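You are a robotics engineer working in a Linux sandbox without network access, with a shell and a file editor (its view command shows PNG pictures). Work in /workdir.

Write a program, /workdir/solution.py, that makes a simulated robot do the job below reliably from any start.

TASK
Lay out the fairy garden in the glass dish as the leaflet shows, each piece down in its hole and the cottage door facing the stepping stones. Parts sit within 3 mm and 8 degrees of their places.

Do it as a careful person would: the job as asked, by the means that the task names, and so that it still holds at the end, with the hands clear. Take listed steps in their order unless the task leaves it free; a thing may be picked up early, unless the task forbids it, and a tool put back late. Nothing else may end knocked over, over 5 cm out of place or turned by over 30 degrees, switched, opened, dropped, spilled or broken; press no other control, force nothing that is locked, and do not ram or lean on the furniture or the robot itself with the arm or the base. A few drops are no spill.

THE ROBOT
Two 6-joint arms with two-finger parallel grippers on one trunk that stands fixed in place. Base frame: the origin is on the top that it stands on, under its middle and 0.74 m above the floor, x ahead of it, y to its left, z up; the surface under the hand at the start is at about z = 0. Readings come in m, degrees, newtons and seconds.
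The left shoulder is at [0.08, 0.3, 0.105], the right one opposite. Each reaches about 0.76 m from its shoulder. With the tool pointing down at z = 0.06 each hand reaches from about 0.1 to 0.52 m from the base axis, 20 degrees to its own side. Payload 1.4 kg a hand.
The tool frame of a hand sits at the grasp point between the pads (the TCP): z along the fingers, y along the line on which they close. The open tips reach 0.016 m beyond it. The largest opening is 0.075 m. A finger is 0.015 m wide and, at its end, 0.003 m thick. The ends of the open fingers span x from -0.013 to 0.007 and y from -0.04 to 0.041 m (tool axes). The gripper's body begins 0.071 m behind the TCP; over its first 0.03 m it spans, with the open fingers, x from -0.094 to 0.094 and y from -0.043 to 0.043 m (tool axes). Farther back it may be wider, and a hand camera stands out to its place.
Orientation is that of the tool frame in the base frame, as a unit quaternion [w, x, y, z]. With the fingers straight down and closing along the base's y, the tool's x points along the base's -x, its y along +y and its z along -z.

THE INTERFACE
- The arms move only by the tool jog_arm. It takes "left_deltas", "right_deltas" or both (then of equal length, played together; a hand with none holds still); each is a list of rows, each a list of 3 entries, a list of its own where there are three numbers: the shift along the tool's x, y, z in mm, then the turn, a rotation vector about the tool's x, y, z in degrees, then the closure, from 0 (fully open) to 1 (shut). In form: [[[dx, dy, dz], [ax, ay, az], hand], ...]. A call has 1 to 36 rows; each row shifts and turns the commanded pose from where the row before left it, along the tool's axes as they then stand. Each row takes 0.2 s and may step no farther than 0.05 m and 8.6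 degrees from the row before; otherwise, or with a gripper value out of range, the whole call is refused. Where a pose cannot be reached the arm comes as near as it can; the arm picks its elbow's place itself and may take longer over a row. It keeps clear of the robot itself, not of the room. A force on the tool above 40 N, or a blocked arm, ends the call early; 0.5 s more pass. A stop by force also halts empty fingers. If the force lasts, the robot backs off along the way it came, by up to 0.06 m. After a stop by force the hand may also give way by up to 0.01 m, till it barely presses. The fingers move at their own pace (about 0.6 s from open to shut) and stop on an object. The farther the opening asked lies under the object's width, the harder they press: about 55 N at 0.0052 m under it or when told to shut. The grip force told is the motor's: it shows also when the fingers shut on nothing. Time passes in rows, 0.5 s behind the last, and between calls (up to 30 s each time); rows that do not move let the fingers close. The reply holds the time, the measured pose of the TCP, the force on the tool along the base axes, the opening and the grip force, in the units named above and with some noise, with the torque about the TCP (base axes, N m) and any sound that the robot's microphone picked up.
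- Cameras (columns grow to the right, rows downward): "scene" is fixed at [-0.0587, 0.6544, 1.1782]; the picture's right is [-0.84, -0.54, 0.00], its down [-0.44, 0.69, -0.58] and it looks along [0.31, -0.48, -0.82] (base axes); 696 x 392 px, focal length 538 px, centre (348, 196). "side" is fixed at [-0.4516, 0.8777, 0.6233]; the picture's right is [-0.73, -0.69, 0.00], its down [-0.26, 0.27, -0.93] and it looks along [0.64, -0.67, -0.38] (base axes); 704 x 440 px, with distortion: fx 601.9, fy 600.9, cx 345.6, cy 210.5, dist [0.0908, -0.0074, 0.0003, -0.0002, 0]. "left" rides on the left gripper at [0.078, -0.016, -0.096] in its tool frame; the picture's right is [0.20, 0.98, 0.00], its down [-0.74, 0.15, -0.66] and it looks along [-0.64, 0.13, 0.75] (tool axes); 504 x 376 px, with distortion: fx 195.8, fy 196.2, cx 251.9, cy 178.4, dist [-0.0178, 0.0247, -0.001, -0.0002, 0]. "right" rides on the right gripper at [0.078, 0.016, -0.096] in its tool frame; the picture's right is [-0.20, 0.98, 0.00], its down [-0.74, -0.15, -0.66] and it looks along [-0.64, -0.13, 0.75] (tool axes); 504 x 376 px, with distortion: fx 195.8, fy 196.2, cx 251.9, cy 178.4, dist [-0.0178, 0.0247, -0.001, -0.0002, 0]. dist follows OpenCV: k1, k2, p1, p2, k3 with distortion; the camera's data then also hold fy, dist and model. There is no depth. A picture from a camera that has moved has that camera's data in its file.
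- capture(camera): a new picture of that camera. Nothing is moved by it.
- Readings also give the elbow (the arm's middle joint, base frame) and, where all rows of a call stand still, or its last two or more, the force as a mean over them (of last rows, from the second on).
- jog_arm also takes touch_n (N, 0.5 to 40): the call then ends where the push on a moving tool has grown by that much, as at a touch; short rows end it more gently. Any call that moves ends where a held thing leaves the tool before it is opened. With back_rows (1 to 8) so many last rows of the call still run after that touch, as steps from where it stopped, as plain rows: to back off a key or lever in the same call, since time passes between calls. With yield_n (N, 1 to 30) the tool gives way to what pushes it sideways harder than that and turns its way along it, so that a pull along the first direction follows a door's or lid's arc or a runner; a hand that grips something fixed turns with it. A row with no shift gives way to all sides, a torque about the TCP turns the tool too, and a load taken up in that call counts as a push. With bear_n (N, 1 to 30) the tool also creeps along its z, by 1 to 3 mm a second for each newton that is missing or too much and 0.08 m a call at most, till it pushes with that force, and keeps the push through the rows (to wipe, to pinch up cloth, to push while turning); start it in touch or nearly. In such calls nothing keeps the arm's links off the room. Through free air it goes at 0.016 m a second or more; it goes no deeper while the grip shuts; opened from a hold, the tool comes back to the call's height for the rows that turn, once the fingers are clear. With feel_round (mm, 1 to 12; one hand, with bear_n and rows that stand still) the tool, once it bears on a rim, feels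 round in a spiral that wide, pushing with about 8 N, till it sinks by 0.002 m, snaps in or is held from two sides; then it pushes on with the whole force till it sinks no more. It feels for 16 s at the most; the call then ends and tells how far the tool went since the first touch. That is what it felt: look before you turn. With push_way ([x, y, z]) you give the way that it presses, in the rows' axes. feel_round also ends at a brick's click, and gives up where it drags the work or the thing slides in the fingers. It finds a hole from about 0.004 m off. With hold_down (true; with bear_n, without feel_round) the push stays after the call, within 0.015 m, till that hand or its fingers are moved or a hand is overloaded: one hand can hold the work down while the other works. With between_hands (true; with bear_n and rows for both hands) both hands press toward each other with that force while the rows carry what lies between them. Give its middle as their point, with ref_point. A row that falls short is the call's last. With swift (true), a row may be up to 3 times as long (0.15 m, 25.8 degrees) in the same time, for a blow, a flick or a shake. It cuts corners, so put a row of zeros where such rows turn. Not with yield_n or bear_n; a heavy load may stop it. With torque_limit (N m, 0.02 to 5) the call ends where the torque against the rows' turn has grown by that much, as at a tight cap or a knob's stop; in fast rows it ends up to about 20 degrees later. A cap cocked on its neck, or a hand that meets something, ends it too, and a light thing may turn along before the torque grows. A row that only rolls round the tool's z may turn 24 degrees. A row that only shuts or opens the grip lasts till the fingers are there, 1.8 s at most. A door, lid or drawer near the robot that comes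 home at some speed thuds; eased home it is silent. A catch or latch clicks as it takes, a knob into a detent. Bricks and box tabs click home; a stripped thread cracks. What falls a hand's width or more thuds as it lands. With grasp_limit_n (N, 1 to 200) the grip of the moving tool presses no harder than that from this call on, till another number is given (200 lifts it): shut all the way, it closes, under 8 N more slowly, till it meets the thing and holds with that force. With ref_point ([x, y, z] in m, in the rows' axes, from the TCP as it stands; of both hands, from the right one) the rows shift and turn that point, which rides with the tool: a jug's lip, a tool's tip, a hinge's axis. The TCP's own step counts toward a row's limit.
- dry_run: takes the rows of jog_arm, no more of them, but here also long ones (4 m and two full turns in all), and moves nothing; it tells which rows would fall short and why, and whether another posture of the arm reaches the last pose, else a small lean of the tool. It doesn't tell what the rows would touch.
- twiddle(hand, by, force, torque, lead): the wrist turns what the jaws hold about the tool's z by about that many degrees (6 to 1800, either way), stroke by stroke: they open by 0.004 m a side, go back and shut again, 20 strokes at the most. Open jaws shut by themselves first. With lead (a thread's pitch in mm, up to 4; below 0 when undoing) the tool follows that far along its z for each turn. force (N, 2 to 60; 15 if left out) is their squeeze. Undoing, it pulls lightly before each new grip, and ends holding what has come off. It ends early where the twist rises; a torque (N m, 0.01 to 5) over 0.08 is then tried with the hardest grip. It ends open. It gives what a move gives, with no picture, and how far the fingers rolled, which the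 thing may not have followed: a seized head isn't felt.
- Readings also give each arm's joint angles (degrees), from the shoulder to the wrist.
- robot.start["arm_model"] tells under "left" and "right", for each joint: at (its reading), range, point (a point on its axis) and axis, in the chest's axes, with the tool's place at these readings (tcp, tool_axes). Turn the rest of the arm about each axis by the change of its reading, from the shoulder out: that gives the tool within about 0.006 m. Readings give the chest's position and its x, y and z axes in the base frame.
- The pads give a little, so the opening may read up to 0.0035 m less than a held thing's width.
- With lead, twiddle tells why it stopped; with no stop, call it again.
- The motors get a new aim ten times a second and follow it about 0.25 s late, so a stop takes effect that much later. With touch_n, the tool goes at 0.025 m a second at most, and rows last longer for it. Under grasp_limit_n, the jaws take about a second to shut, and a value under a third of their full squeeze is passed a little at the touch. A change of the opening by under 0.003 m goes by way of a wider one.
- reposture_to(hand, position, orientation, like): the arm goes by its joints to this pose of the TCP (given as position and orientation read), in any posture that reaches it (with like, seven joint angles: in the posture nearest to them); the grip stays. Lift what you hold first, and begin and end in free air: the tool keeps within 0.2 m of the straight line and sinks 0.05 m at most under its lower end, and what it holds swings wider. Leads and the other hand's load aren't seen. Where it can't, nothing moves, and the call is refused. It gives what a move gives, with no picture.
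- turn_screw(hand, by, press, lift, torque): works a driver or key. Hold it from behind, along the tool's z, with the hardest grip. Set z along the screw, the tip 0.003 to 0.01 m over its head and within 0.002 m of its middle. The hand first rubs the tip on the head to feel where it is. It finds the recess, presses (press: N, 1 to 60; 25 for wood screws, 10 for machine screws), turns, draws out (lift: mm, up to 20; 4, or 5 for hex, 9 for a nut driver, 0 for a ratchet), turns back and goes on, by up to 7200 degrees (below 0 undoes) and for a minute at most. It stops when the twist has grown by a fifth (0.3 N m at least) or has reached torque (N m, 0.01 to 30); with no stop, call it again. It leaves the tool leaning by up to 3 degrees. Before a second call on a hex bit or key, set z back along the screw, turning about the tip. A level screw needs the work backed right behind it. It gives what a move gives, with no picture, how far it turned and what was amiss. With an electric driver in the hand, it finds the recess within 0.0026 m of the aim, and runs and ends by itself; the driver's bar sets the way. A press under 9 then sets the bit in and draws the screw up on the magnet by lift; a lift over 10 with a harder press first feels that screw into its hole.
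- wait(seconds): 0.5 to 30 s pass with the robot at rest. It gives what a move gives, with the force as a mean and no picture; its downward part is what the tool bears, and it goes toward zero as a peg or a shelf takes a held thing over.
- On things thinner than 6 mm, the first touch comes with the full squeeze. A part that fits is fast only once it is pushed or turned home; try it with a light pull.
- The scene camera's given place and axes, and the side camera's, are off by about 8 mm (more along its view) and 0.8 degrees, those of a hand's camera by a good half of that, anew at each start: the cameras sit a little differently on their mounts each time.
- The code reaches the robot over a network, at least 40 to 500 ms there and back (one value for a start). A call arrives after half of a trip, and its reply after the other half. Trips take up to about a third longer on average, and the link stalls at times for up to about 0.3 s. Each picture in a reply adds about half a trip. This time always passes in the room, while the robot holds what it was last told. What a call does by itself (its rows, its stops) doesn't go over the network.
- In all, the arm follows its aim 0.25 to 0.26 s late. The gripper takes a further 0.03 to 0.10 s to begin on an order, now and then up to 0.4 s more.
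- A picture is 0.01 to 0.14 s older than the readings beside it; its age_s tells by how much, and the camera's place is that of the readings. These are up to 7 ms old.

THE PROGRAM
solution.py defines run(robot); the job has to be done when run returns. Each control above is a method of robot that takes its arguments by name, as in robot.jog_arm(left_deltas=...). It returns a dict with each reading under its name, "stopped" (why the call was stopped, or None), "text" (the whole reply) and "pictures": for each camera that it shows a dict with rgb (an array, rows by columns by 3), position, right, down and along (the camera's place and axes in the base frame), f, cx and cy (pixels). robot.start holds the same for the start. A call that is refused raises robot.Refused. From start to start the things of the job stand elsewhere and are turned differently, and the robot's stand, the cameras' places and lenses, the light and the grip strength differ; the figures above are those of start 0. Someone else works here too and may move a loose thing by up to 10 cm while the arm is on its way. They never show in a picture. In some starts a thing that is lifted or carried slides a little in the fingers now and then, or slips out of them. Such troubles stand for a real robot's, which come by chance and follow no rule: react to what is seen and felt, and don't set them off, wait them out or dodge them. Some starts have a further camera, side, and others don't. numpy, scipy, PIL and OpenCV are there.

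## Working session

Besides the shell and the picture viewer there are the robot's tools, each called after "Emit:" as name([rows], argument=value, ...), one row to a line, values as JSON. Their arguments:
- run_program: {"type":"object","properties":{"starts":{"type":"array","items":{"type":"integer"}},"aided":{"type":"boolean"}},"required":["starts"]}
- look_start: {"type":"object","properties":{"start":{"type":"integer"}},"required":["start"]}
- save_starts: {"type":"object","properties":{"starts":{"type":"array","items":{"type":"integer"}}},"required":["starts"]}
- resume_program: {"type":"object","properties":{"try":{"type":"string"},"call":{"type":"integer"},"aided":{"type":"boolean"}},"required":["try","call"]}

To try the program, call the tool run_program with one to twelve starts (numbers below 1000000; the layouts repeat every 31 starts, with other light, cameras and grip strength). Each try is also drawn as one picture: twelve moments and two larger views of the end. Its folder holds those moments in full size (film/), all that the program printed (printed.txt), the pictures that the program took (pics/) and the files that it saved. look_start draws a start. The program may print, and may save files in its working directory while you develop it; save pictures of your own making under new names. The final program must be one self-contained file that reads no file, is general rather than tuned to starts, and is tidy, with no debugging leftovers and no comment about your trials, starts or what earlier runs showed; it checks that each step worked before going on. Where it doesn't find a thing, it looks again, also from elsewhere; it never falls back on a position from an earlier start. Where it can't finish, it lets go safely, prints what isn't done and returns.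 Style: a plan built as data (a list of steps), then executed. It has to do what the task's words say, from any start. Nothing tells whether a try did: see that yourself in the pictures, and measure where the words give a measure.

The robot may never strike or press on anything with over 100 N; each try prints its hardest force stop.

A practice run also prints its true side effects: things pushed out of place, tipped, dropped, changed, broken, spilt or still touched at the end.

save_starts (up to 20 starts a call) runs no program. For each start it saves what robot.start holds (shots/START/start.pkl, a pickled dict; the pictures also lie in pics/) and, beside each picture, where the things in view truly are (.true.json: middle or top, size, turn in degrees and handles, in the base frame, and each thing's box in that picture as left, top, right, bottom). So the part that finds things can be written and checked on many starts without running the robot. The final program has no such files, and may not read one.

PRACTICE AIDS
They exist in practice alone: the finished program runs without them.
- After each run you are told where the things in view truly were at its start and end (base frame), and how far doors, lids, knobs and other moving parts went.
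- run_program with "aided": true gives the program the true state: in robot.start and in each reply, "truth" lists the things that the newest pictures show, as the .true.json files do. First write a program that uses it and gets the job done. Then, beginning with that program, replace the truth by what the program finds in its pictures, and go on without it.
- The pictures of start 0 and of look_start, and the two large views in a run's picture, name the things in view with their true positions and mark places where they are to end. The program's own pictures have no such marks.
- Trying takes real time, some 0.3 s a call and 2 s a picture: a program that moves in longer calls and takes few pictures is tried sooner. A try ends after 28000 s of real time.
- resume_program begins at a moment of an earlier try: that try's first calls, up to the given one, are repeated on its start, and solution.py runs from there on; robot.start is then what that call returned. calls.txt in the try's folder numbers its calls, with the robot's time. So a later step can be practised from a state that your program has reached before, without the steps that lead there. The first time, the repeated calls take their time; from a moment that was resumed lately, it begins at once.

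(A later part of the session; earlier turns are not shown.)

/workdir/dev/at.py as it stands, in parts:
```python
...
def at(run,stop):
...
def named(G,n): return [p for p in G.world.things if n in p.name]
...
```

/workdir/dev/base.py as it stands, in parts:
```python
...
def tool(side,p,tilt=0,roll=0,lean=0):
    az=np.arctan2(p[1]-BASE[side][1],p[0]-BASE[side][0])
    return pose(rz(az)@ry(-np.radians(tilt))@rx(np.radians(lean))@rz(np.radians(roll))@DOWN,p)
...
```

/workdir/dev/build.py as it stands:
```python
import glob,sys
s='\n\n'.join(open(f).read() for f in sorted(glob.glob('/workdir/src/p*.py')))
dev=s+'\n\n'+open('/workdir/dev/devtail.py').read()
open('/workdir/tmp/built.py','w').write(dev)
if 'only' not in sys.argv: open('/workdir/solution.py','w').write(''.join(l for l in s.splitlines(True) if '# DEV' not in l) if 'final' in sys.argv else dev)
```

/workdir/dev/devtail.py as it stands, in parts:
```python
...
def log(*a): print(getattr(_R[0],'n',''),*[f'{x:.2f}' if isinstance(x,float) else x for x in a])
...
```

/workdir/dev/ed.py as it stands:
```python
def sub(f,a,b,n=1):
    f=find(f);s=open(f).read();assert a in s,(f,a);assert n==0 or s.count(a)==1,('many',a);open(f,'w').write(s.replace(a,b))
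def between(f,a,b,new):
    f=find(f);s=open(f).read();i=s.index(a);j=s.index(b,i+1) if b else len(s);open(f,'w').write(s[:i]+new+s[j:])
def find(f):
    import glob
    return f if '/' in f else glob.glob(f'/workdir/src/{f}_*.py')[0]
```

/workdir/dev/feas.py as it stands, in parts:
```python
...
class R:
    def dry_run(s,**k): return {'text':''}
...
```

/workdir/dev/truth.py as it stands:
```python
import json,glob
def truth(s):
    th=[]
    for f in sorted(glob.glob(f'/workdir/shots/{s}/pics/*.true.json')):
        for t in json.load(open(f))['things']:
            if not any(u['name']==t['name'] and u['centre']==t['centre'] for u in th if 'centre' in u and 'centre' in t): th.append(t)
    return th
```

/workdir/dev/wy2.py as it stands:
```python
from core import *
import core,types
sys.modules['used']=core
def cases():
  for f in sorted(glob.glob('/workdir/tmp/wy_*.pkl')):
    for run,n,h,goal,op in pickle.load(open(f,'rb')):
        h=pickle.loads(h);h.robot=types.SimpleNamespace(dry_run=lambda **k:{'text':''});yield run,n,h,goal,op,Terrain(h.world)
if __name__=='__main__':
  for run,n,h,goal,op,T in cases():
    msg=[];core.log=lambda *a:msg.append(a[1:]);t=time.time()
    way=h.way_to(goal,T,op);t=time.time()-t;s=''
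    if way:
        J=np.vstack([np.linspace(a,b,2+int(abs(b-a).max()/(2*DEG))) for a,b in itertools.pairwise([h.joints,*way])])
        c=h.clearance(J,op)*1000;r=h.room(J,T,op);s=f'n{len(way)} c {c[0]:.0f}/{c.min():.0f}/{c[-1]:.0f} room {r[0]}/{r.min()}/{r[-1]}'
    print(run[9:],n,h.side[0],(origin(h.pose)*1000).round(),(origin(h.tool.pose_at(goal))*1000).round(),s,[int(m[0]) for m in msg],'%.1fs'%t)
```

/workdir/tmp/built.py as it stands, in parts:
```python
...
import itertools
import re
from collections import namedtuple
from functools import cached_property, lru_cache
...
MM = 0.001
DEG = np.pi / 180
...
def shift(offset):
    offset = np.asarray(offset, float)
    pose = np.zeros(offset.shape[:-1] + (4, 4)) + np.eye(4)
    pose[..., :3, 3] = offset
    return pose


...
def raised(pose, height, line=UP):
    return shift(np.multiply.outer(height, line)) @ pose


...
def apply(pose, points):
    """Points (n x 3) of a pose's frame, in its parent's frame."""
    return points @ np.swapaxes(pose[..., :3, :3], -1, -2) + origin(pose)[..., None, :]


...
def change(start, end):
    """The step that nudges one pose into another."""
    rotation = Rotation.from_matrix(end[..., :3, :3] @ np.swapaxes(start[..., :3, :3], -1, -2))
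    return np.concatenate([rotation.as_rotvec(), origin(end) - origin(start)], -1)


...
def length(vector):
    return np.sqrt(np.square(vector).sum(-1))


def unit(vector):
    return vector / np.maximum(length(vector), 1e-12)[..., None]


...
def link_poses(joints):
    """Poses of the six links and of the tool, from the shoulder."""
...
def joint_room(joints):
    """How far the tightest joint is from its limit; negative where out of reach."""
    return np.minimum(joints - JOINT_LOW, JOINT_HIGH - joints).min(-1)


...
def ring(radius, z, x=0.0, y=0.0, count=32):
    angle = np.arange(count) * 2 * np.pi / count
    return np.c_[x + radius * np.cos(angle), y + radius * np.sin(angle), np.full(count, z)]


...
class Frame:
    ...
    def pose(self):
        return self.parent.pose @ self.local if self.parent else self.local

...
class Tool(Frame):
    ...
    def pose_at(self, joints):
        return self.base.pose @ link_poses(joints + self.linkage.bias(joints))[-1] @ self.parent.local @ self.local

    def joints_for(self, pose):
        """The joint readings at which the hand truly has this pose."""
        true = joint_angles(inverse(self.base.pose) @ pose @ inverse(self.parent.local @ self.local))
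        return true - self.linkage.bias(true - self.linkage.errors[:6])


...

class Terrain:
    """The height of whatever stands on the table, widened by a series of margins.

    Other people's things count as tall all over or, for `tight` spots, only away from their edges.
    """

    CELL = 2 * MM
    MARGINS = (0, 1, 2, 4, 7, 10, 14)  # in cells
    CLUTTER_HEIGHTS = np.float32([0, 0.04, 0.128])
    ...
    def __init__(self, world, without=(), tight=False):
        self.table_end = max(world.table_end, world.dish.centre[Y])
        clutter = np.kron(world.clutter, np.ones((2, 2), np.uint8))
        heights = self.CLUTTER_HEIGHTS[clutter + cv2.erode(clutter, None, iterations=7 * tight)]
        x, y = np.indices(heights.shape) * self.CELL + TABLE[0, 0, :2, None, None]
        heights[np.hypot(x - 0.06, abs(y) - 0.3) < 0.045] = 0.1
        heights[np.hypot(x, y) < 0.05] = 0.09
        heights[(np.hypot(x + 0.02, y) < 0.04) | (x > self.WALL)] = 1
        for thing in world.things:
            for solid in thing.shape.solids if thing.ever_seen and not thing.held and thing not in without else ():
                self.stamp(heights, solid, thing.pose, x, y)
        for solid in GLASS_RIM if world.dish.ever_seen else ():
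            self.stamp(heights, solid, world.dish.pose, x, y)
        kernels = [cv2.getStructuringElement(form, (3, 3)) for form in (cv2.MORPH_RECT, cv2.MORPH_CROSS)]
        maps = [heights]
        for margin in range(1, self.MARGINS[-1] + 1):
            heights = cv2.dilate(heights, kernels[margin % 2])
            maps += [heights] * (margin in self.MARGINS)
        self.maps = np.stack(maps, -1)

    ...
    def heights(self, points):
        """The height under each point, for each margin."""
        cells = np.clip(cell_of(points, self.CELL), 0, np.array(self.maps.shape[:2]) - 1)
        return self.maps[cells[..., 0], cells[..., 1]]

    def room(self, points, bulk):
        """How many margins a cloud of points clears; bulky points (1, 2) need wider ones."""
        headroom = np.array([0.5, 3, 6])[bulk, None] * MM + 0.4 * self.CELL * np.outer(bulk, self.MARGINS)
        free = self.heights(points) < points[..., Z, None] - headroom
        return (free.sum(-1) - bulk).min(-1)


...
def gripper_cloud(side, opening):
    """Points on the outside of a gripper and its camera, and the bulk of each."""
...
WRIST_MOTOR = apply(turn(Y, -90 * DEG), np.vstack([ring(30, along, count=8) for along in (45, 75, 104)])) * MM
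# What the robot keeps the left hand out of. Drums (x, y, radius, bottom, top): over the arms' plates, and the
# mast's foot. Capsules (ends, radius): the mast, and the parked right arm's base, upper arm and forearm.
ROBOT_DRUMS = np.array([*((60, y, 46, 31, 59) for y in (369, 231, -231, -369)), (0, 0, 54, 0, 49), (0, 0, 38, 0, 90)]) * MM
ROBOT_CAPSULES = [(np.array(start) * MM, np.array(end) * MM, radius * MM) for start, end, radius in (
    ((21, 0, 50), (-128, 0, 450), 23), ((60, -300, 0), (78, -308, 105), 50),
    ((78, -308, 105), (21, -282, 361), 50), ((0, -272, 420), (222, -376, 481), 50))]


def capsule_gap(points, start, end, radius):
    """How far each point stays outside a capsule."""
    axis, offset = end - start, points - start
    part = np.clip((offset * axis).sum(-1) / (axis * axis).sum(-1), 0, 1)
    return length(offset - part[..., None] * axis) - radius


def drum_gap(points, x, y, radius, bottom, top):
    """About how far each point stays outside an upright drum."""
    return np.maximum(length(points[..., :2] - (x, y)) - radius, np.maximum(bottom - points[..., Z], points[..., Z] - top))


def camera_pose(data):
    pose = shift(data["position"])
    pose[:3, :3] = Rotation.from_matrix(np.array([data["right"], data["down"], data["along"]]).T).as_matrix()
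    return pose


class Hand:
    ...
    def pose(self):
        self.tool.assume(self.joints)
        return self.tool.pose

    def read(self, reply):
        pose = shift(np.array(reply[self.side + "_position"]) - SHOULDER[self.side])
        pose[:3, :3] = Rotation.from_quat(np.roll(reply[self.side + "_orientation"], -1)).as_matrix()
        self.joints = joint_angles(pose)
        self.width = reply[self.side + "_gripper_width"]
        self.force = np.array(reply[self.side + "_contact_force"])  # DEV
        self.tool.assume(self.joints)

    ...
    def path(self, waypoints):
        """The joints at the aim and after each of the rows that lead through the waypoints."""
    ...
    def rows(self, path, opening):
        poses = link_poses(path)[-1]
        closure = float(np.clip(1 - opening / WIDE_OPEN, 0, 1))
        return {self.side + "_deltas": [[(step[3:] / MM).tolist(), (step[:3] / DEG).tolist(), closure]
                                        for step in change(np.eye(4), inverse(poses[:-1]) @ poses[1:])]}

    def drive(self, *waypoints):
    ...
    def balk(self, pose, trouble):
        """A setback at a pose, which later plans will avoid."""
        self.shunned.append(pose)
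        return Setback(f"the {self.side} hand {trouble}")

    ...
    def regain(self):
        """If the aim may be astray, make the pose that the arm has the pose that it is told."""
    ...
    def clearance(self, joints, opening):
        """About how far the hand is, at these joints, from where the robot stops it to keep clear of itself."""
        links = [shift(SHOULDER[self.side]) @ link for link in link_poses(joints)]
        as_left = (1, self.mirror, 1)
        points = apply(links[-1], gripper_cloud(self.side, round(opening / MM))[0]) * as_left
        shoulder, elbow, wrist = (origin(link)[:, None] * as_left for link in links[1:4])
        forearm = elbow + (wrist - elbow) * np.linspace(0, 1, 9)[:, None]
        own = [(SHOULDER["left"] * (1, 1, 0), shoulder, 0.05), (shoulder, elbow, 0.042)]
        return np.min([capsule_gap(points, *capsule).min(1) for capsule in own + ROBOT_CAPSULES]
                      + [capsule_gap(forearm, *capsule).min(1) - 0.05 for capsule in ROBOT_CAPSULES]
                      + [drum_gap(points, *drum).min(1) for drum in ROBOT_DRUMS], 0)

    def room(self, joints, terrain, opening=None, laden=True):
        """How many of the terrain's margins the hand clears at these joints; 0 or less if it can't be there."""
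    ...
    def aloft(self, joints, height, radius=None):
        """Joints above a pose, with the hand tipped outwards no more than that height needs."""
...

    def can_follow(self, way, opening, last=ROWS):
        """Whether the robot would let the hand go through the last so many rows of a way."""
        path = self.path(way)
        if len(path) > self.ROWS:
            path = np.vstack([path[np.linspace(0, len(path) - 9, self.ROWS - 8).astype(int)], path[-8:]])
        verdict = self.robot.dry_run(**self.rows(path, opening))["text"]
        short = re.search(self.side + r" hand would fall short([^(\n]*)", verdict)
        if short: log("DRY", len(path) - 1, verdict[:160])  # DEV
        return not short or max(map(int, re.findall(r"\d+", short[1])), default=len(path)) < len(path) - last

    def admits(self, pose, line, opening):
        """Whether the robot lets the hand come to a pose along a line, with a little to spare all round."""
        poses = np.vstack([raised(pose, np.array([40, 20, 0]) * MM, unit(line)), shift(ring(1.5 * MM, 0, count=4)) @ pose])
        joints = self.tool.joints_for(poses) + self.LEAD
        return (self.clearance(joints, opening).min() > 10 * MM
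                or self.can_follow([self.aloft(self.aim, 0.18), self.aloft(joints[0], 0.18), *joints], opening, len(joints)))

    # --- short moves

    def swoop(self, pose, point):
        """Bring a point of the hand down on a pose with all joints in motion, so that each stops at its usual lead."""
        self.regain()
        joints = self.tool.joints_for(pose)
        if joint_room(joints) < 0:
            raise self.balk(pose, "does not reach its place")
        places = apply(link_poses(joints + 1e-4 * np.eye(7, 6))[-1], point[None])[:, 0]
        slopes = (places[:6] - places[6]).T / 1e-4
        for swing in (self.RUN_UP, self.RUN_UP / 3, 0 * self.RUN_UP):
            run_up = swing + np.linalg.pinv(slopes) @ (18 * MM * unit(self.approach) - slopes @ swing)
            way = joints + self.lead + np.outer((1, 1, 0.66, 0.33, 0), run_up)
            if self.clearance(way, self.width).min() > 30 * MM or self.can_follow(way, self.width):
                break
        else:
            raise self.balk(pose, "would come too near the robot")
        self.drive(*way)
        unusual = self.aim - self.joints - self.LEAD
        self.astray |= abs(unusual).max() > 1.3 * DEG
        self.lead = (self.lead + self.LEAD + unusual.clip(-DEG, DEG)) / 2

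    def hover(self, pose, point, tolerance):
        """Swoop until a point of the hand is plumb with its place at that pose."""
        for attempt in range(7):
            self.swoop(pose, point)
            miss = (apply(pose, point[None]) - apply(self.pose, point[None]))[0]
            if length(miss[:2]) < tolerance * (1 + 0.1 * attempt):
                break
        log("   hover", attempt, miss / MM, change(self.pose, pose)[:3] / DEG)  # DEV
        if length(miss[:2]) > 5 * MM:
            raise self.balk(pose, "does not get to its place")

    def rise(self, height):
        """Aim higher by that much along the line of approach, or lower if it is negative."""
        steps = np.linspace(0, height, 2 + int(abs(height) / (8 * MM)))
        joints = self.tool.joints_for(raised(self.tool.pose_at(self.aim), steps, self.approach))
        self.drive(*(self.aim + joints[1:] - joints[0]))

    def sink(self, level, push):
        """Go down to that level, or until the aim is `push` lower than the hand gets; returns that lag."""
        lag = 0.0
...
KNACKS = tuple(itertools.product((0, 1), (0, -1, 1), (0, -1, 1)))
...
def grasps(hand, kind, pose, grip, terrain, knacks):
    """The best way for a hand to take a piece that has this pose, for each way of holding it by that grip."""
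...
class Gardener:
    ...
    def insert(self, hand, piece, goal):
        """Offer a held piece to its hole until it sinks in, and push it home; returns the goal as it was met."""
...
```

View /workdir/tmp/v.png

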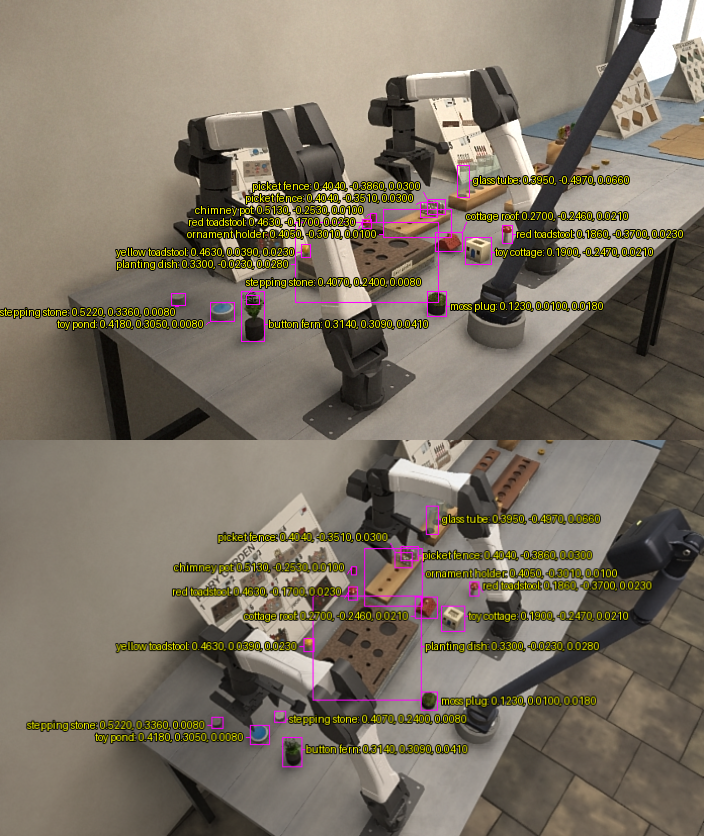

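```bash
cd /workdir && cp -r src tmp/src_032 && cat > tmp/e.py <<'E'
import sys;sys.path.insert(0,'dev')
from ed import *
sub('p6',"        heights[(np.hypot(x + 0.02, y) < 0.04) | (x > self.WALL)] = 1\n","        heights[x > self.WALL] = 1\n")
sub('p6',"""        free = self.heights(points) < points[..., Z, None] - headroom
""","""        free = self.heights(points) < points[..., Z, None] - headroom
        free &= capsule_gap(points, *MAST)[..., None] > self.CELL * np.array(self.MARGINS)
""")
s=open(find('p6')).read()
i=s.index("# What the robot keeps the left hand out of.");j=s.index("def camera_pose")
blk=s[i:j];s=s[:i]+"\n\n"+s[j:]
blk=blk.replace("((0, -272, 420), (222, -376, 481), 50))]\n","((0, -272, 420), (222, -376, 481), 50))]\nMAST = ROBOT_CAPSULES[0]\n")
s=s.replace("class Terrain:",blk+"class Terrain:")
open(find('p6'),'w').write(s)
E
python tmp/e.py && python dev/build.py only && python dev/wy2.py
```

```text
13 124 l [250. 113. 122.] [495. 480.  73.] n3 c 119/113/113 room 5/4/5 [1] 0.2s
13 135 l [495. 477.  52.] [216. 108. 103.] n3 c 132/83/83 room 4/4/5 [1] 0.2s
13 243 r [  91. -139.   55.] [309. 102. 123.] n3 c 22/22/125 room 4/4/5 [] 0.0s
13 262 l [265. 400. 248.] [-10.  74.  89.] n3 c 81/8/10 room 5/0/0 [2] 0.2s
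13 263 l [265. 400. 248.] [-10.  74.  89.] n3 c 80/8/10 room 5/0/0 [2] 0.2s
13 263 l [265. 400. 248.] [-10.  75.  89.] n3 c 80/11/15 room 5/3/3 [] 0.1s
13 263 l [265. 400. 248.] [-9. 80. 86.] n3 c 80/17/24 room 5/3/5 [1] 0.2s
13 263 l [265. 400. 248.] [-11.  75.  89.] n3 c 80/3/3 room 5/0/0 [3] 0.2s
13 263 l [265. 400. 248.] [-11.  78.  88.] n3 c 80/17/17 room 5/4/4 [] 0.1s
13 280 l [-9. 80. 51.] [310. 106. 169.] n3 c 10/7/161 room 4/3/5 [2] 0.3s
13 281 l [-10.  79. 101.] [310. 106. 169.] n3 c 25/22/161 room 4/4/5 [] 0.1s
13 282 l [-10.  79. 101.] [305.  99. 169.] n3 c 25/23/127 room 4/2/5 [3] 0.1s
13 282 l [-10.  79. 101.] [218. 475.  51.] n3 c 25/24/105 room 4/4/5 [] 0.1s
28 226 l [ 49. -90.  48.] [339.  88. 170.] n3 c 38/31/172 room 5/5/5 [] 0.0s
28 227 l [ 49. -90.  99.] [339.  88. 170.] n3 c 43/30/172 room 5/5/5 [] 0.0s
5 232 l [289. 137. 126.] [  36. -114.   93.] n3 c 124/14/20 room 5/3/4 [] 0.0s
5 233 l [308. 108. 151.] [  36. -114.   93.] n3 c 143/14/20 room 5/3/4 [] 0.0s
5 249 l [  35. -114.   51.] [306. 104. 141.] n3 c 21/15/135 room 5/3/5 [1] 0.1s
5 250 l [  36. -113.   97.] [306. 104. 141.] n3 c 15/15/135 room 4/3/5 [] 0.0s
5 251 l [  35. -112.   95.] [306. 104. 141.] n3 c 15/15/135 room 3/3/5 [] 0.0s
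5 251 l [  35. -112.   95.] [ 117. -110.   57.] n3 c 15/15/51 room 3/3/5 [] 0.0s
5 292 r [299. 110. 160.] [ 156. -382.   76.]  [] 0.2s
5 302 r [ 174. -396.   47.] [ 163. -368.   72.]  [] 0.1s
5 303 r [ 154. -381.  128.] [ 163. -368.   72.]  [] 0.1s
5 347 r [ 151. -380.   81.] [ 163. -374.   72.]  [] 0.1s
5 376 r [ 146. -383.   54.] [307. 104. 170.]  [] 0.2s
```

```bash
cd /workdir && dev/lg 032_start67 60 200 '^$' 190 | cut -c1-190 | head -70
```

```text
66 find dish [(0.8, 3.15, 264, 106, 0, 0)]
66 find holder [(0.72, 2.57, 310, -184, 0, 0)]
66 find leaflet [(0.55, 1.68, 458, 97, 0, 0), (0.37, 0.65, 453, -668, 0, 0), (0.35, 0.66, 451, -636, 0, 0)]
66 find leaflet [(0.37, 0.65, 452, -681, 0, 0), (0.36, 0.66, 451, -637, 0, 0)]
66 find pond [(0.82, 7.06, 413, 206, 0, 0)]
66 find roof [(0.65, 4.11, 37, -118, 0, 0)]
66 find fern [(0.68, 2.07, 402, 112, 0, 0), (0.63, 1.84, 356, 408, 0, 0), (0.3, 0.79, 165, 453, 0, 0)]
66 find fern [(0.63, 1.85, 356, 409, 0, 0), (0.29, 0.78, 164, 454, 0, 0)]
66 find moss [(0.71, 3.14, 164, 457, 0, 0)]
66 find red toadstool [(0.67, 2.59, 190, -228, 0, 0), (0.65, 2.28, 176, -124, 0, 0)]
66 find red toadstool [(0.66, 2.29, 176, -124, 0, 0), (0.29, 1.24, 211, -148, 5, 72), (0.26, 0.99, 9, -175, 5, 85)]
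66 find yellow toadstool [(0.58, 2.42, 414, 40, 0, 0), (0.37, 1.3, 445, 2, 5, 69)]
66 find cottage [(0.74, 4.8, 120, 160, 0, 0)]
66 find chimney [(0.79, 5.77, 110, -371, 0, 0)]
66 find stone [(0.66, 5.4, 154, 339, 0, 0), (0.62, 4.33, 264, 443, 0, 0)]
66 find stone [(0.62, 4.32, 264, 443, 0, 0)]
66 stands fence 0.46 [0.1 -0.5 0]
66 stands fence 0.57 [0.1 -0.5 0]
67 DRY 18 right hand would fall short: row 12, 13, 14 (row 12: the arm would meet the robot's body; short by 01 m and 1.0 degrees; no clear posture reaches the last pos
68 DRY 16 right hand would fall short: row 11, 12 (row 11: the arm would meet the robot's body; short by 02 m and 0 degrees; no clear posture reaches the last pose fr
69 DRY 18 right hand would fall short: row 12, 13, 14 (row 12: the arm would meet the robot's body; short by 008 m and 1.0 degrees; no clear posture reaches the last po
70 DRY 18 right hand would fall short: row 12, 13, 14 (row 12: the arm would meet the robot's body; short by 012 m and 2.0 degrees; no clear posture reaches the last po
71 DRY 20 right hand would fall short: row 15, 16 (row 15: the arm would meet the robot's body; short by 014 m and 0 degrees; another posture of the arm reaches the l
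72 DRY 19 right hand would fall short: row 14, 15 (row 14: the arm would meet the robot's body; short by 017 m and 0 degrees; no clear posture reaches the last pose f
73 DRY 19 right hand would fall short: row 14, 15 (row 14: the arm would meet the robot's body; short by 016 m and 0 degrees; no clear posture reaches the last pose f
74 DRY 18 right hand would fall short: row 12, 13, 14 (row 12: the arm would meet the robot's body; short by 01 m and 1.0 degrees; no clear posture reaches the last pos
75 DRY 16 right hand would fall short: row 11, 12 (row 11: the arm would meet the robot's body; short by 02 m and 0 degrees; no clear posture reaches the last pose fr
76 DRY 18 right hand would fall short: row 12, 13, 14 (row 12: the arm would meet the robot's body; short by 008 m and 1.0 degrees; no clear posture reaches the last po
77 DRY 18 right hand would fall short: row 12, 13, 14 (row 12: the arm would meet the robot's body; short by 012 m and 2.0 degrees; no clear posture reaches the last po
78 DRY 20 right hand would fall short: row 15, 16 (row 15: the arm would meet the robot's body; short by 014 m and 0 degrees; another posture of the arm reaches the l
79 DRY 19 right hand would fall short: row 14, 15 (row 14: the arm would meet the robot's body; short by 017 m and 0 degrees; no clear posture reaches the last pose f
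80 DRY 19 right hand would fall short: row 14, 15 (row 14: the arm would meet the robot's body; short by 016 m and 0 degrees; no clear posture reaches the last pose f
81 DRY 19 right hand would fall short: row 13, 15 (row 13: the arm would meet the robot's body; short by 032 m and 6.0 degrees; no clear posture reaches the last pose f
82 DRY 19 right hand would fall short: row 14, 15 (row 14: the arm would meet the robot's body; short by 018 m and 0 degrees; no clear posture reaches the last pose f
84 DRY 17 right hand would fall short: row 12, 13 (row 12: the arm would meet the robot's body; short by 02 m and 0 degrees; no clear posture reaches the last pose fr
85 DRY 16 right hand would fall short: row 11, 12 (row 11: the arm would meet the robot's body; short by 015 m and 0 degrees; no clear posture reaches the last pose f
86 DRY 16 right hand would fall short: row 11, 12 (row 11: the arm would meet the robot's body; short by 02 m and 0 degrees; no clear posture reaches the last pose fr
88 DRY 17 right hand would fall short: row 12, 13 (row 12: the arm would meet the robot's body; short by 02 m and 0 degrees; no clear posture reaches the last pose fr
89 DRY 16 right hand would fall short: row 11, 12 (row 11: the arm would meet the robot's body; short by 015 m and 0 degrees; no clear posture reaches the last pose f
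90 DRY 16 right hand would fall short: row 11, 12 (row 11: the arm would meet the robot's body; short by 02 m and 0 degrees; no clear posture reaches the last pose fr
93 DRY 16 right hand would fall short: row 10, 11, 12 (row 10: the arm would meet the robot's body; short by 009 m and 1.0 degrees; no clear posture reaches the last po
94 DRY 18 right hand would fall short: row 12, 13, 14 (row 12: the arm would meet the robot's body; short by 008 m and 1.0 degrees; no clear posture reaches the last po
95 DRY 18 right hand would fall short: row 12, 13, 14 (row 12: the arm would meet the robot's body; short by 01 m and 1.0 degrees; no clear posture reaches the last pos
96 DRY 18 right hand would fall short: row 12, 13, 14 (row 12: the arm would meet the robot's body; short by 012 m and 2.0 degrees; no clear posture reaches the last po
97 DRY 20 right hand would fall short: row 15, 16 (row 15: the arm would meet the robot's body; short by 014 m and 0 degrees; another posture of the arm reaches the l
98 DRY 19 right hand would fall short: row 14, 15 (row 14: the arm would meet the robot's body; short by 017 m and 0 degrees; no clear posture reaches the last pose f
99 ROUTE chimney right cost 33.1 tilt 25 width 14 None [-24.0 -6.7 145.4 60.5 15.1 -33.1]
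102 sight chimney 0.86 [0 0 0 -0.1 -0.1 -0.0] | err [1.6 -0.5 -0.1] tilt 0/0 foot 0
103 regained [-0.1 0 0 0 0.2 -0.2]
105 hover 0 [-0.2 -2.0 1.5] [-0.8 0.1 0.3]
106 sight chimney 0.79 [0 0 0 -0.1 0 -0.0] | err [1.6 -0.6 -0.1] tilt 0/0 foot 0
107 regained [-0.2 -0.2 0.1 0 0.2 -0.2]
110 regained [-0.2 -0.1 0.1 -0.1 0 -0.1]
111 DRY 5 right hand would fall short: row 1 (row 1: the arm would meet the robot's body; short by 009 m and 2.0 degrees; no clear posture reaches the last pose from he
112 DRY 5 right hand would fall short: row 1 (row 1: the arm would meet the robot's body; short by 01 m and 1.0 degrees; no clear posture reaches the last pose from her
113 DRY 5 right hand would fall short: row 1 (row 1: the arm would meet the robot's body; short by 01 m and 1.0 degrees; no clear posture reaches the last pose from her
Setback: the right hand would come too near the robot.
114 DRY 15 right hand would fall short: row 9, 10, 11 (row 9: the arm would meet the robot's body; short by 009 m and 1.0 degrees; no clear posture reaches the last pose
115 DRY 15 right hand would fall short: row 9, 10, 11 (row 9: the arm would meet the robot's body; short by 006 m and 1.0 degrees; no clear posture reaches the last pose
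116 DRY 15 right hand would fall short: row 9, 10, 11 (row 9: the arm would meet the robot's body; short by 011 m and 2.0 degrees; no clear posture reaches the last pose
117 DRY 15 right hand would fall short: row 10, 11 (row 10: the arm would meet the robot's body; short by 02 m and 0 degrees; no clear posture reaches the last pose fr
118 DRY 15 right hand would fall short: row 9, 10, 11 (row 9: the arm would meet the robot's body; short by 009 m and 1.0 degrees; no clear posture reaches the last pose
119 DRY 15 right hand would fall short: row 9, 10, 11 (row 9: the arm would meet the robot's body; short by 006 m and 1.0 degrees; no clear posture reaches the last pose
120 DRY 15 right hand would fall short: row 9, 10, 11 (row 9: the arm would meet the robot's body; short by 011 m and 2.0 degrees; no clear posture reaches the last pose
121 DRY 15 right hand would fall short: row 10, 11 (row 10: the arm would meet the robot's body; short by 02 m and 0 degrees; no clear posture reaches the last pose fr
123 DRY 15 right hand would fall short: row 10, 11 (row 10: the arm would meet the robot's body; short by 02 m and 0 degrees; no clear posture reaches the last pose fr
124 DRY 18 right hand would fall short: row 12, 13, 14 (row 12: the arm would meet the robot's body; short by 016 m and 1.0 degrees; no clear posture reaches the last po
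125 DRY 21 right hand would fall short: row 15, 16, 17 (row 15: the arm would meet the robot's body; short by 012 m and 3.0 degrees; no clear posture reaches the last po
126 DRY 18 right hand would fall short: row 12, 13, 14 (row 12: the arm would meet the robot's body; short by 008 m and 0 degrees; no clear posture reaches the last po
127 DRY 15 right hand would fall short: row 9, 10, 11 (row 9: the arm would meet the robot's body; short by 009 m and 1.0 degrees; no clear posture reaches the last pose
```

```bash
cd /workdir && for r in 5 36; do dev/lg 032_start$r 67 400 'DRY' 190 | head -22; done; dev/lg 032_start67 113 400 'DRY|regained' 150 | head -50; grep -n "^10[6-9]\|^11[0-3]" runs/032_start67/calls.txt | cut -c1-200
```

```text
101 ROUTE chimney right cost 31.0 tilt 20 width 14 None [-28.6 -9.6 145.4 59.3 12.2 -34.0]
104 sight chimney 0.82 [0 0 0 0 0 -0.0] | err [3.1 3.7 -0.1] tilt 0/0 foot 0
105 regained [0.1 0 -0.1 0 0.2 -0.1]
107 hover 0 [-0.3 -0.7 0.5] [-0.4 0 0.1]
108 sight chimney 0.82 [0 0 0 0 0 -0.0] | err [3.1 3.7 -0.1] tilt 0/0 foot 0
109 regained [-0.2 0 0 -0.1 0.1 -0.2]
112 regained [-0.2 -0.2 0.1 -0.1 0.1 0]
115 regained [0.1 0 0 0 0 -0.0]
117 hover 2 [-0.1 -0.2 -0.6] [0.2 0 0]
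119 down 0 [0.1 0 0.2 -0.3 -0.4 -0.1] | err [3.1 3.7 -0.1] tilt 0/0 foot 0
121 held 12.70 [0 -0.2 0 0 -22.0 0.4] | err [3.4 4.2 -0.1] tilt 0/0 foot 0
123 regained [0.2 0 0 0.1 -0.1 0.2]
126 watch [78.5 nan] [-0.4 -0.2 0 0 -0.4 -0.1] | err [4.2 2.9 -2.5] tilt 1/1 foot 035
127 regained [0 -0.1 0.1 0 0 0.1]
128 hover 0 [-1.9 1.8 1.3] [0 0.3 0.1]
129 watch [79.3 nan] [-0.2 0 0 0.1 0 0.1] | err [4.4 2.8 -1.6] tilt 0/0 foot 006
135 hover 5 [0 -0.5 -1.1] [0 -0.2 0.2]
137 landed 0 2.9 of 0 [-0.7 -0.6 0.6 0.3 -0.8 2.7] [2.6 -0.6 7.7] | err [4.8 4.7 -2.9] tilt 1/1 foot 0
141 verify 0.83 False | err [4.4 4.4 -0.2] tilt 0/0 foot 0
93 ROUTE chimney right cost 31.6 tilt 15 width 14 None [-35.1 -14.4 146.3 58.8 9.6 -34.5]
94 tight way 1.00 0
96 sight chimney 0.87 [0 0 0 -0.1 0 -0.0] | err [-2.0 3.7 -0.1] tilt 0/0 foot 0
97 regained [-0.1 -0.1 0.1 0 0.1 -0.3]
99 hover 0 [2.0 -0.2 1.5] [-0.3 0 0]
100 sight chimney 0.88 [0 0 0 0 0 0] | err [-2.0 3.7 -0.1] tilt 0/0 foot 0
101 regained [-0.2 -0.2 0.1 0 0.1 -0.3]
104 regained [0 0 0 -0.1 0 -0.0]
107 regained [0.1 -0.1 0.1 -0.1 -0.1 -0.1]
109 hover 2 [0.8 -1.0 0.2] [-0.2 0.1 -0.0]
111 down 0 [-0.2 0.2 0 1.2 -0.4 -0.4] | err [-2.0 3.7 -0.1] tilt 0/0 foot 0
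113 held 11.90 [0 0.1 0 -0.6 -22.0 0] | err [1.9 4.1 -1.2] tilt 0/2 foot 001
115 regained [0.3 0 0 0.1 0 0.1]
116 tight way 1.00 3
118 watch [82.0 nan] [-0.1 -0.1 0 1.4 -0.8 0.3] | err [-2.0 2.4 -2.8] tilt 1/1 foot 037
119 regained [0 -0.1 0 0.1 0 0]
120 hover 0 [-1.3 -1.1 0.1] [0.1 0.3 -0.2]
121 watch [60.5 nan] [-0.2 0.3 0 0.1 -0.1 0] | err [-0.8 2.3 -2.2] tilt 0/1 foot 008
123 hover 1 [-0.3 0.2 -1.3] [0.1 0.3 -0.1]
125 landed 0 2.8 of 0 [-0.6 -0.5 -0.1 1.4 0.1 2.7] [-0.2 -2.2 9.9] | err [-1.3 3.8 -2.8] tilt 1/2 foot 0
129 verify 0.83 False | err [-0.7 3.6 -0.2] tilt 0/0 foot 0
Setback: the right hand would come too near the robot.
147 ROUTE chimney right cost 54.1 tilt 20 width 14 None [-26.2 -10.9 146.2 59.2 12.7 -35.0]
150 tight way 3.00 0
152 sight chimney 0.79 [0 0 0 0 0.1 -0.0] | err [1.6 -0.5 -0.1] tilt 0/0 foot 0
155 hover 0 [0.5 1.8 -1.1] [0.3 0.2 -0.3]
156 sight chimney 0.83 [0 0 0 0 0 -0.0] | err [1.5 -0.5 -0.1] tilt 0/0 foot 0
Setback: the right hand would come too near the robot.
169 ROUTE chimney right cost 45.5 tilt 15 width 14 None [-33.1 -15.5 146.8 59.0 9.9 -35.6]
172 sight chimney 0.85 [0 0 0 0 0 -0.0] | err [1.5 -0.5 -0.1] tilt 0/0 foot 0
Setback: the right hand would come too near the robot.
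186 ROUTE chimney right cost 55.8 tilt 35 width 14 None [-4.5 1.8 146.6 59.8 20.2 -31.4]
191 sight chimney 0.84 [0 0 0 0 0 0] | err [1.6 -0.5 -0.1] tilt 0/0 foot 0
194 hover 0 [0.4 -2.3 0.4] [-0.3 0.4 -0.0]
195 sight chimney 0.77 [0 0 0 0 -0.1 -0.0] | err [1.6 -0.6 -0.1] tilt 0/0 foot 0
Setback: the right hand would come too near the robot.
221 ROUTE chimney right cost 64.9 tilt 15 width 14 None [-33.5 -15.3 146.7 58.9 9.9 -35.4]
222 tight way 1.00 2
223 STOPPED None ["right hand out of reach, approached as far as the arm can: row 1 (row 1: the arm would meet the robot's body; short by 014 m and 1.
224 regain refused
Setback: the right hand stopped short (out of reach).
106:106 145.5 s capture
107:107 146.5 s reposture_to
108:108 146.7 s dry_run
109:109 148.4 s jog_arm
110:110 149.3 s reposture_to
111:111 149.5 s dry_run
112:112 149.7 s dry_run
113:113 149.9 s dry_run
```

```bash
cd /workdir && cat > tmp/e.py <<'E'
import sys;sys.path.insert(0,'dev')
from at import *
G=at('032_start67',66);p=named(G,'chimney')[0];h=G.hands[1]
T=Terrain(G.world,(p,),True)
out=[]
for grip in p.kind.grips:
  for kn in KNACKS:
    for g in grasps(h,p.kind,p.pose,grip,T,[kn]):
        J=h.tool.joints_for(raised(g.pose,np.array([0,20,40,65])*MM,unit(g.approach)))
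        out.append((g.cost,kn,grip.width,(J[0]/DEG).round(),(h.clearance(J+h.LEAD,g.opening)*1000).round(),h.room(J,T,g.opening),round(np.arccos(-g.pose[2,2])/DEG)))
for o in sorted(out,key=lambda o:o[0])[:40]: print('%.1f'%o[0],*o[1:])
print(len(out))
E
python tmp/e.py
```

```text
21.0 (1, 0, 0) 14 [ -5.0   1.0 147.0  62.0  16.0 -25.0] [-8.0 -2.0 -0.0 -0.0] [3 4 5 5] 35
23.3 (1, 1, -1) 14 [-28.0 -17.0 148.0  59.0  11.0 -39.0] [-6.0 -5.0 -2.0  4.0] [3 3 3 3] 15
23.5 (1, 0, -1) 14 [-27.0 -13.0 147.0  60.0  13.0 -37.0] [-6.0 -4.0 -1.0  6.0] [2 2 3 4] 20
23.6 (1, 1, 0) 14 [ -6.0  -4.0 148.0  61.0  15.0 -27.0] [-8.0 -2.0  2.0  2.0] [3 4 4 5] 30
24.6 (1, -1, 0) 14 [ -6.0   0.0 147.0  63.0  17.0 -25.0] [-9.0 -2.0 -0.0  0.0] [3 4 5 5] 35
25.5 (1, 0, 0) 14 [ -4.0   7.0 146.0  63.0  17.0 -22.0] [-9.0 -5.0 -3.0 -2.0] [2 2 4 2] 40
28.0 (1, 1, -1) 14 [ -2.0   1.0 147.0  60.0  21.0 -32.0] [-9.0 -5.0 -1.0  6.0] [3 3 3 4] 35
28.2 (1, -1, 0) 14 [ -4.0   7.0 146.0  63.0  18.0 -22.0] [-8.0 -5.0 -3.0 -2.0] [2 3 4 3] 40
28.5 (1, -1, -1) 14 [-27.0 -13.0 147.0  60.0  13.0 -37.0] [-8.0 -6.0 -3.0  4.0] [2 3 3 4] 20
29.7 (1, 0, -1) 14 [-24.0  -7.0 145.0  61.0  15.0 -33.0] [-1.0 -0.0  4.0 12.0] [1 1 0 3] 25
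31.2 (1, 1, -1) 14 [ -9.0  10.0 142.0  62.0  21.0 -26.0] [ 2.0  7.0 13.0 16.0] [1 3 3 2] 40
31.4 (1, 1, -1) 14 [-25.0 -11.0 146.0  59.0  13.0 -35.0] [-1.0  1.0  4.0 10.0] [1 2 2 3] 20
32.4 (1, 0, -1) 14 [-12.0   2.0 145.0  61.0  20.0 -30.0] [-4.0  0.0  6.0 14.0] [1 1 2 4] 35
32.7 (1, 0, -1) 14 [-49.0 -26.0 149.0  59.0   4.0 -36.0] [-5.0 -6.0 -4.0  0.0] [1 2 1 3] 5
33.4 (0, 1, -1) 14 [-25.0 -11.0 146.0  59.0  13.0 -35.0] [-1.0 -4.0 -7.0 -5.0] [1 2 3 3] 20
34.9 (1, -1, -1) 14 [-24.0  -7.0 146.0  61.0  15.0 -33.0] [-3.0 -3.0  1.0 10.0] [1 1 1 3] 25
35.5 (0, 1, 0) 14 [ -3.0   9.0 145.0  62.0  17.0 -21.0] [ -9.0  -4.0 -11.0  -6.0] [1 4 5 5] 40
36.5 (1, -1, -1) 14 [-12.0   2.0 145.0  61.0  20.0 -31.0] [-5.0 -1.0  4.0 12.0] [1 1 2 4] 35
36.8 (1, 1, -1) 14 [-15.0  -8.0 147.0  59.0  16.0 -36.0] [-6.0 -3.0  0.0  7.0] [1 1 2 4] 25
37.9 (0, 1, -1) 14 [ -9.0  10.0 142.0  62.0  21.0 -26.0] [  2.0  -3.0 -11.0  -6.0] [1 2 2 2] 40
38.5 (1, 1, 0) 14 [ -3.0   9.0 145.0  62.0  17.0 -21.0] [-9.0 -5.0 -4.0 -2.0] [1 2 3 2] 40
39.4 (1, 1, -1) 14 [  0.0   7.0 146.0  60.0  22.0 -29.0] [-7.0 -2.0  4.0 12.0] [1 3 3 2] 40
22
```

```bash
cd /workdir && cat > tmp/e.py <<'E'
import sys;sys.path.insert(0,'dev')
from ed import *
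between('p6',"        points = apply(links[-1], gripper_cloud(","        shoulder, elbow, wrist","""        cloud = gripper_cloud(self.side, round(opening / MM))[0]
        points = apply(links[-1], cloud) * as_left
""")
sub('p6',"""                      + [drum_gap(points, *drum).min(1) for drum in ROBOT_DRUMS], 0)""",
"""                      + [drum_gap(points, *drum).min(1) for drum in ROBOT_DRUMS]
                      + [capsule_gap(apply(self.tool.pose_at(joints), cloud), *MAST).min(1)], 0)""")
between('p6',"    def can_follow(","    # --- short moves",'''    def can_follow(self, way, opening):
        """Whether the robot would let the hand go this way."""
        path = self.path(way)
        if len(path) > self.ROWS:
            path = np.vstack([path[np.linspace(0, len(path) - 9, self.ROWS - 8).astype(int)], path[-8:]])
        verdict = self.robot.dry_run(**self.rows(path, opening))["text"]
        if "fall short" in verdict: log("DRY", len(path) - 1, verdict[:160])  # DEV
        return f"{self.side} hand would fall short" not in verdict

    def admits(self, pose, line, opening):
        """Whether the robot lets the hand come to a pose along a line, with a little to spare all round."""
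        poses = np.vstack([raised(pose, np.array([40, 20, 0]) * MM, unit(line)), shift(ring(MM, 0, count=4)) @ pose])
        joints = self.tool.joints_for(poses) + self.LEAD
        return (self.clearance(joints, opening).min() > 10 * MM
                or self.can_follow([self.aloft(self.aim, 0.18), self.aloft(joints[0], 0.18), *joints], opening))

''')
between('p6',"    def swoop(","    def rise(",'''    def swoop(self, pose, point):
        """Bring a point of the hand down on a pose with all joints in motion, so that each stops at its usual lead.

        Close to the robot the hand comes in straighter and, if need be, a little aside; returns how far aside.
        """
        self.regain()
        joints = self.tool.joints_for(pose)
        if joint_room(joints) < 0:
            raise self.balk(pose, "does not reach its place")
        places = apply(link_poses(joints + 1e-4 * np.eye(7, 6))[-1], point[None])[:, 0]
        slopes = (places[:6] - places[6]).T / 1e-4
        around = self.tool.joints_for(shift(ring(MM, 0, count=8)) @ pose)
        outwards = (around[self.clearance(around, self.width).argmax()] - joints) / MM
        for swing, aside in ((1, 0), (0.33, 0), (0, 0), (0, 1.5 * MM), (0, 3 * MM)):
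            run_up = swing * self.RUN_UP
            run_up += np.linalg.pinv(slopes) @ (18 * MM * unit(self.approach) - slopes @ run_up)
            way = joints + aside * outwards + self.lead + np.outer((1, 1, 0.66, 0.33, 0), run_up)
            if self.clearance(way, self.width).min() > 30 * MM or self.can_follow(way, self.width):
                break
        else:
            raise self.balk(pose, "would come too near the robot")
        self.drive(*way)
        unusual = self.aim - self.joints - self.LEAD
        self.astray |= abs(unusual).max() > 1.3 * DEG
        self.lead = (self.lead + self.LEAD + unusual.clip(-DEG, DEG)) / 2
        return aside

    def hover(self, pose, point, tolerance):
        """Swoop until a point of the hand is plumb with its place at that pose."""
        for attempt in range(7):
            aside = self.swoop(pose, point)
            miss = (apply(pose, point[None]) - apply(self.pose, point[None]))[0]
            if length(miss[:2]) < tolerance * (1 + 0.1 * attempt) + aside / 2:
                break
        log("   hover", attempt, miss / MM, change(self.pose, pose)[:3] / DEG)  # DEV
        if length(miss[:2]) > 5 * MM:
            raise self.balk(pose, "does not get to its place")

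''')
sub('p1',"import re\n","")
E
python tmp/e.py && grep -n "re\.\(search\|find\)" src/*.py; python dev/build.py && cat dev/devtail.py | head -60; cat mcr dev/mcr 2>/dev/null; cat dev/feas.py
```

```text
import sys,time,traceback,pickle,os,json;sys.path.insert(0,'/workdir/dev')
np.set_printoptions(precision=1,suppress=True,linewidth=200,floatmode='fixed')
cv2.setNumThreads(1)
_R=[None]
_TN={'pond':'toy pond','stone':'stepping stone','cottage':'toy cottage','roof':'cottage roof','chimney':'chimney pot','fern':'button fern','moss':'moss plug','fence':'picket fence','dish':'planting dish','holder':'ornament holder'}
def log(*a): print(getattr(_R[0],'n',''),*[f'{x:.2f}' if isinstance(x,float) else x for x in a])
def versus(th,base=None):
    tr=getattr(_R[0],'__dict__',{}).get('truth') or []
    def true(t):
        c=[u for u in tr if u['name']==_TN.get(t.name,t.name)]
        return min(c,key=lambda u:length(t.centre-u['centre'])) if c else None
    u=true(th);b=true(base) if isinstance(base,Thing) else None
    if not u: return ''
    e=th.centre-u['centre']-((base.centre-b['centre'])*(1,1,0) if b else 0)
    return f"| err {e/MM} tilt {th.tilt/DEG:.0f}/{u['tilt']} foot {u['foot_top_z'][0]}"
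class _P(pickle.Pickler):
    def persistent_id(s,o):
        if o is _R[0]: return ('robot',)
        if isinstance(o,type) and globals().get(o.__name__) is o: return ('cls',o.__name__)
        for n,k in KINDS.items():
            if o is k: return ('kind',n)
            if o is k.shape: return ('shape',n)
        if isinstance(o,Shape): return ('shape','dish' if o.radius>.1 else 'fern' if o.radius>.035 else 'moss')
class _U(pickle.Unpickler):
    def persistent_load(s,p): return _R[0] if p[0]=='robot' else globals()[p[1]] if p[0]=='cls' else KINDS[p[1]] if p[0]=='kind' else KINDS[p[1]].shape
_adv=Gardener.advance
def _advance(self,*a):
    if os.path.exists('tape.pkl') and hasattr(_R[0],'_f') and '_f' in _R[0].__dict__:
        os.makedirs('snap',exist_ok=True)
        with open(f'snap/{_R[0].n}.pkl','wb') as f: _P(f).dump(self)
    return _adv(self,*a)
Gardener.advance=_advance
_run=run
def run(robot):
    from rec import Rec
    so=sys.stdout;sys.stdout=open('out.txt','w',buffering=1);_R[0]=Rec(robot);t=time.time()
    import shutil,resource;shutil.copy('/workdir/tmp/built.py','used.py')
    try:
        if robot.start.get('time',1)>0:
            r,n=open('/workdir/tmp/resume.txt').read().split();_R[0].n=int(n)
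            work(_U(open(f'/workdir/runs/{r}/snap/{n}.pkl','rb')).load())
        else: _run(_R[0])
        if robot.start.get('truth') or 'truth' in _R[0].__dict__: _R[0].capture(camera='scene')
    except Exception: traceback.print_exc(file=sys.stdout);print('CRASH',file=so)
    print('real',round(time.time()-t),'cpu',round(time.process_time()),'MB',resource.getrusage(0).ru_maxrss//1000);sys.stdout=so
#!/bin/bash
cd /workdir/dev
(timeout 560 python mc.py $(echo $@ | tr ' ' '\n' | sed -n '1~2p') > ../tmp/f0.txt & timeout 560 python mc.py $(echo $@ | tr ' ' '\n' | sed -n '2~2p') > ../tmp/f1.txt; wait); sort -n ../tmp/f[01].txt | sed -E 's/ +/ /g; s/\. / /g; s/\.\]/]/g'
from sv import *
from truth import truth
class R:
    def dry_run(s,**k): return {'text':''}
SE=[('pond','pond'),('stone','door stone'),('stone','gate stone'),('cottage','cottage'),('roof',0),('chimney',1),('yellow toadstool','right toadstool'),('red toadstool','left toadstool'),('red toadstool','front toadstool'),('fern','left fern'),('fern','right fern'),('moss','moss'),('fence','left fence'),('fence','right fence')]
def setup(s):
    r=R();r.start=pickle.load(open(f'/workdir/shots/{s}/start.pkl','rb'));W=World(NAMES);H=[Hand(r,W,h) for h in SHOULDER];tr=truth(s);t0=time.time()
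    F=[t for t in tr if t['name']=='picket fence']
    for th in W.things:
        c=[u for u in tr if u['name']==TN.get(th.name,th.name)]
        if c: u=c[0];tr.remove(u);T=shift(u['centre'])@turn(Z,u['yaw']*DEG)@turn(Y,u['tilt']*DEG)@shift(-th.shape.centre);th.put(raised(T,u['foot_top_z'][0]-apply(T,th.shape.corners)[:,2].min()),np.zeros(6))
    if len(F)==2:
        a,b=sorted([np.array(f['centre']) for f in F],key=lambda c:-c[1]);d=unit(b-a);W.holder.put(shift((a-.05*d)*(1,1,0))@turn(Z,np.arctan2(d[1],d[0])),np.zeros(6))
    g=[t for t in tr if t['name']=='glass tube'];o=[];done={}
    if g: c=g[0]['centre'];W.leaflets[0].put(shift([c[0]+.103,c[1]+.497,0]),np.zeros(6));W.clutter|=(abs(TABLE[...,0]-c[0])<.035)&(TABLE[...,1]<c[1]+.025)
    return r,W,H
def plan_all(r,W,H,s):
    t0=time.time();G=Gardener(r,PLAN);G.world=W;G.hands=H;o=[]
    for st in PLAN:
        p,goal=G.piece_for(st),G.goal_of(st);txt=p.name[:3]+':'
        if not p.known: o.append(txt+'?');p.put(goal.local,np.zeros(6),goal.base,goal);continue
        for k in range(6):
            try: q,ro=G.next_move(p,goal)
            except Setback: txt+='FAIL';break
            txt+=(q.name[:3] if q is not p else '')+f"{ro.hand.side[0]}{np.arccos(-ro.grasp.pose[2,2]*.99999)/DEG:.0f}"+(f"w{ro.width/MM:.0f}" if abs(ro.width/MM-q.kind.grips[0].width)>.1 else '')+f"({ro.cost:.0f})"+"A"*int(length(ro.grasp.approach)>1.01);q.put(goal_pose(ro.goal),np.zeros(6))
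            if ro.goal is goal: break
        p.put(goal.local,np.zeros(6),goal.base,goal)
        if k or 'FAIL' in txt or ro.cost>5: o.append(txt)
    print(s,round(time.time()-t0),'s',' '.join(o),flush=True)
if __name__=='__main__':
  for s in sys.argv[1:]:
    if '_' in s:
        W,P,tr=load(s);W.take_stock(P,FOUND);W.map_clutter(P);r=R();r.start=next(tape(s))[2];H=[Hand(r,W,h) for h in SHOULDER]
        for h,t in zip(H,[f for f in W.belief.frames if isinstance(f,Tool)]): h.tool=t
        plan_all(r,W,H,s)
    else: plan_all(*setup(int(s)),s)
```

```bash
cd /workdir/dev && (timeout 570 python feas.py $(seq 0 2 30) > ../tmp/f0.txt & timeout 570 python feas.py $(seq 1 2 29) > ../tmp/f1.txt; wait); sort -n ../tmp/f[01].txt | cut -c1-220
```

```text
0 3 s chi:r20(7) yel:r25(7) fer:?
1 38 s sto:l35(15)l0(0) yel:FAIL mos:l45(33)Al5(1)
2 3 s roo:r10(6)
3 4 s mos:l10(6)
4 11 s cot:l15(10) red:r5(10)l5(2) fen:r30(9)
5 25 s cot:r20w44(5) chi:r15(22)
6 19 s roo:r0w45(24)l5(1) yel:r15(8)
7 4 s 
8 4 s 
9 4 s 
10 5 s cot:r15(9)r0w44(0) fen:r15(8)
11 7 s cot:r0(8)l0(0) yel:r25(5) fen:r25(7)
12 4 s 
13 6 s cot:r0(8)l0(1) roo:r10(8) chi:? mos:l5(7)
14 9 s red:r0(9)l10(1) fen:l20(15)
15 4 s 
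16 4 s 
17 14 s chi:r30(9) yel:r20(6) red:r0(9)l10(2) fen:l40(17)A
18 5 s roo:r20(14)r5(1)
19 7 s roo:l40(16) red:r40(14) fen:r40w4(27)
20 4 s 
21 5 s cot:r5(8)l0(0)
22 22 s sto:l40(22) cot:r20(11)l0(0) fen:l30(16)
23 14 s fer:l35(16)A
24 4 s sto:l30(10)
25 6 s cot:r0(8)r10w44(1)
26 10 s roo:r15w45(27)l5(1) fen:r30w4(20)
27 4 s cot:r25w44(12) red:r15(7)
28 4 s roo:r15(13)l5(1) red:r15(6)
29 4 s 
30 12 s cot:r25(6) red:FAIL
```

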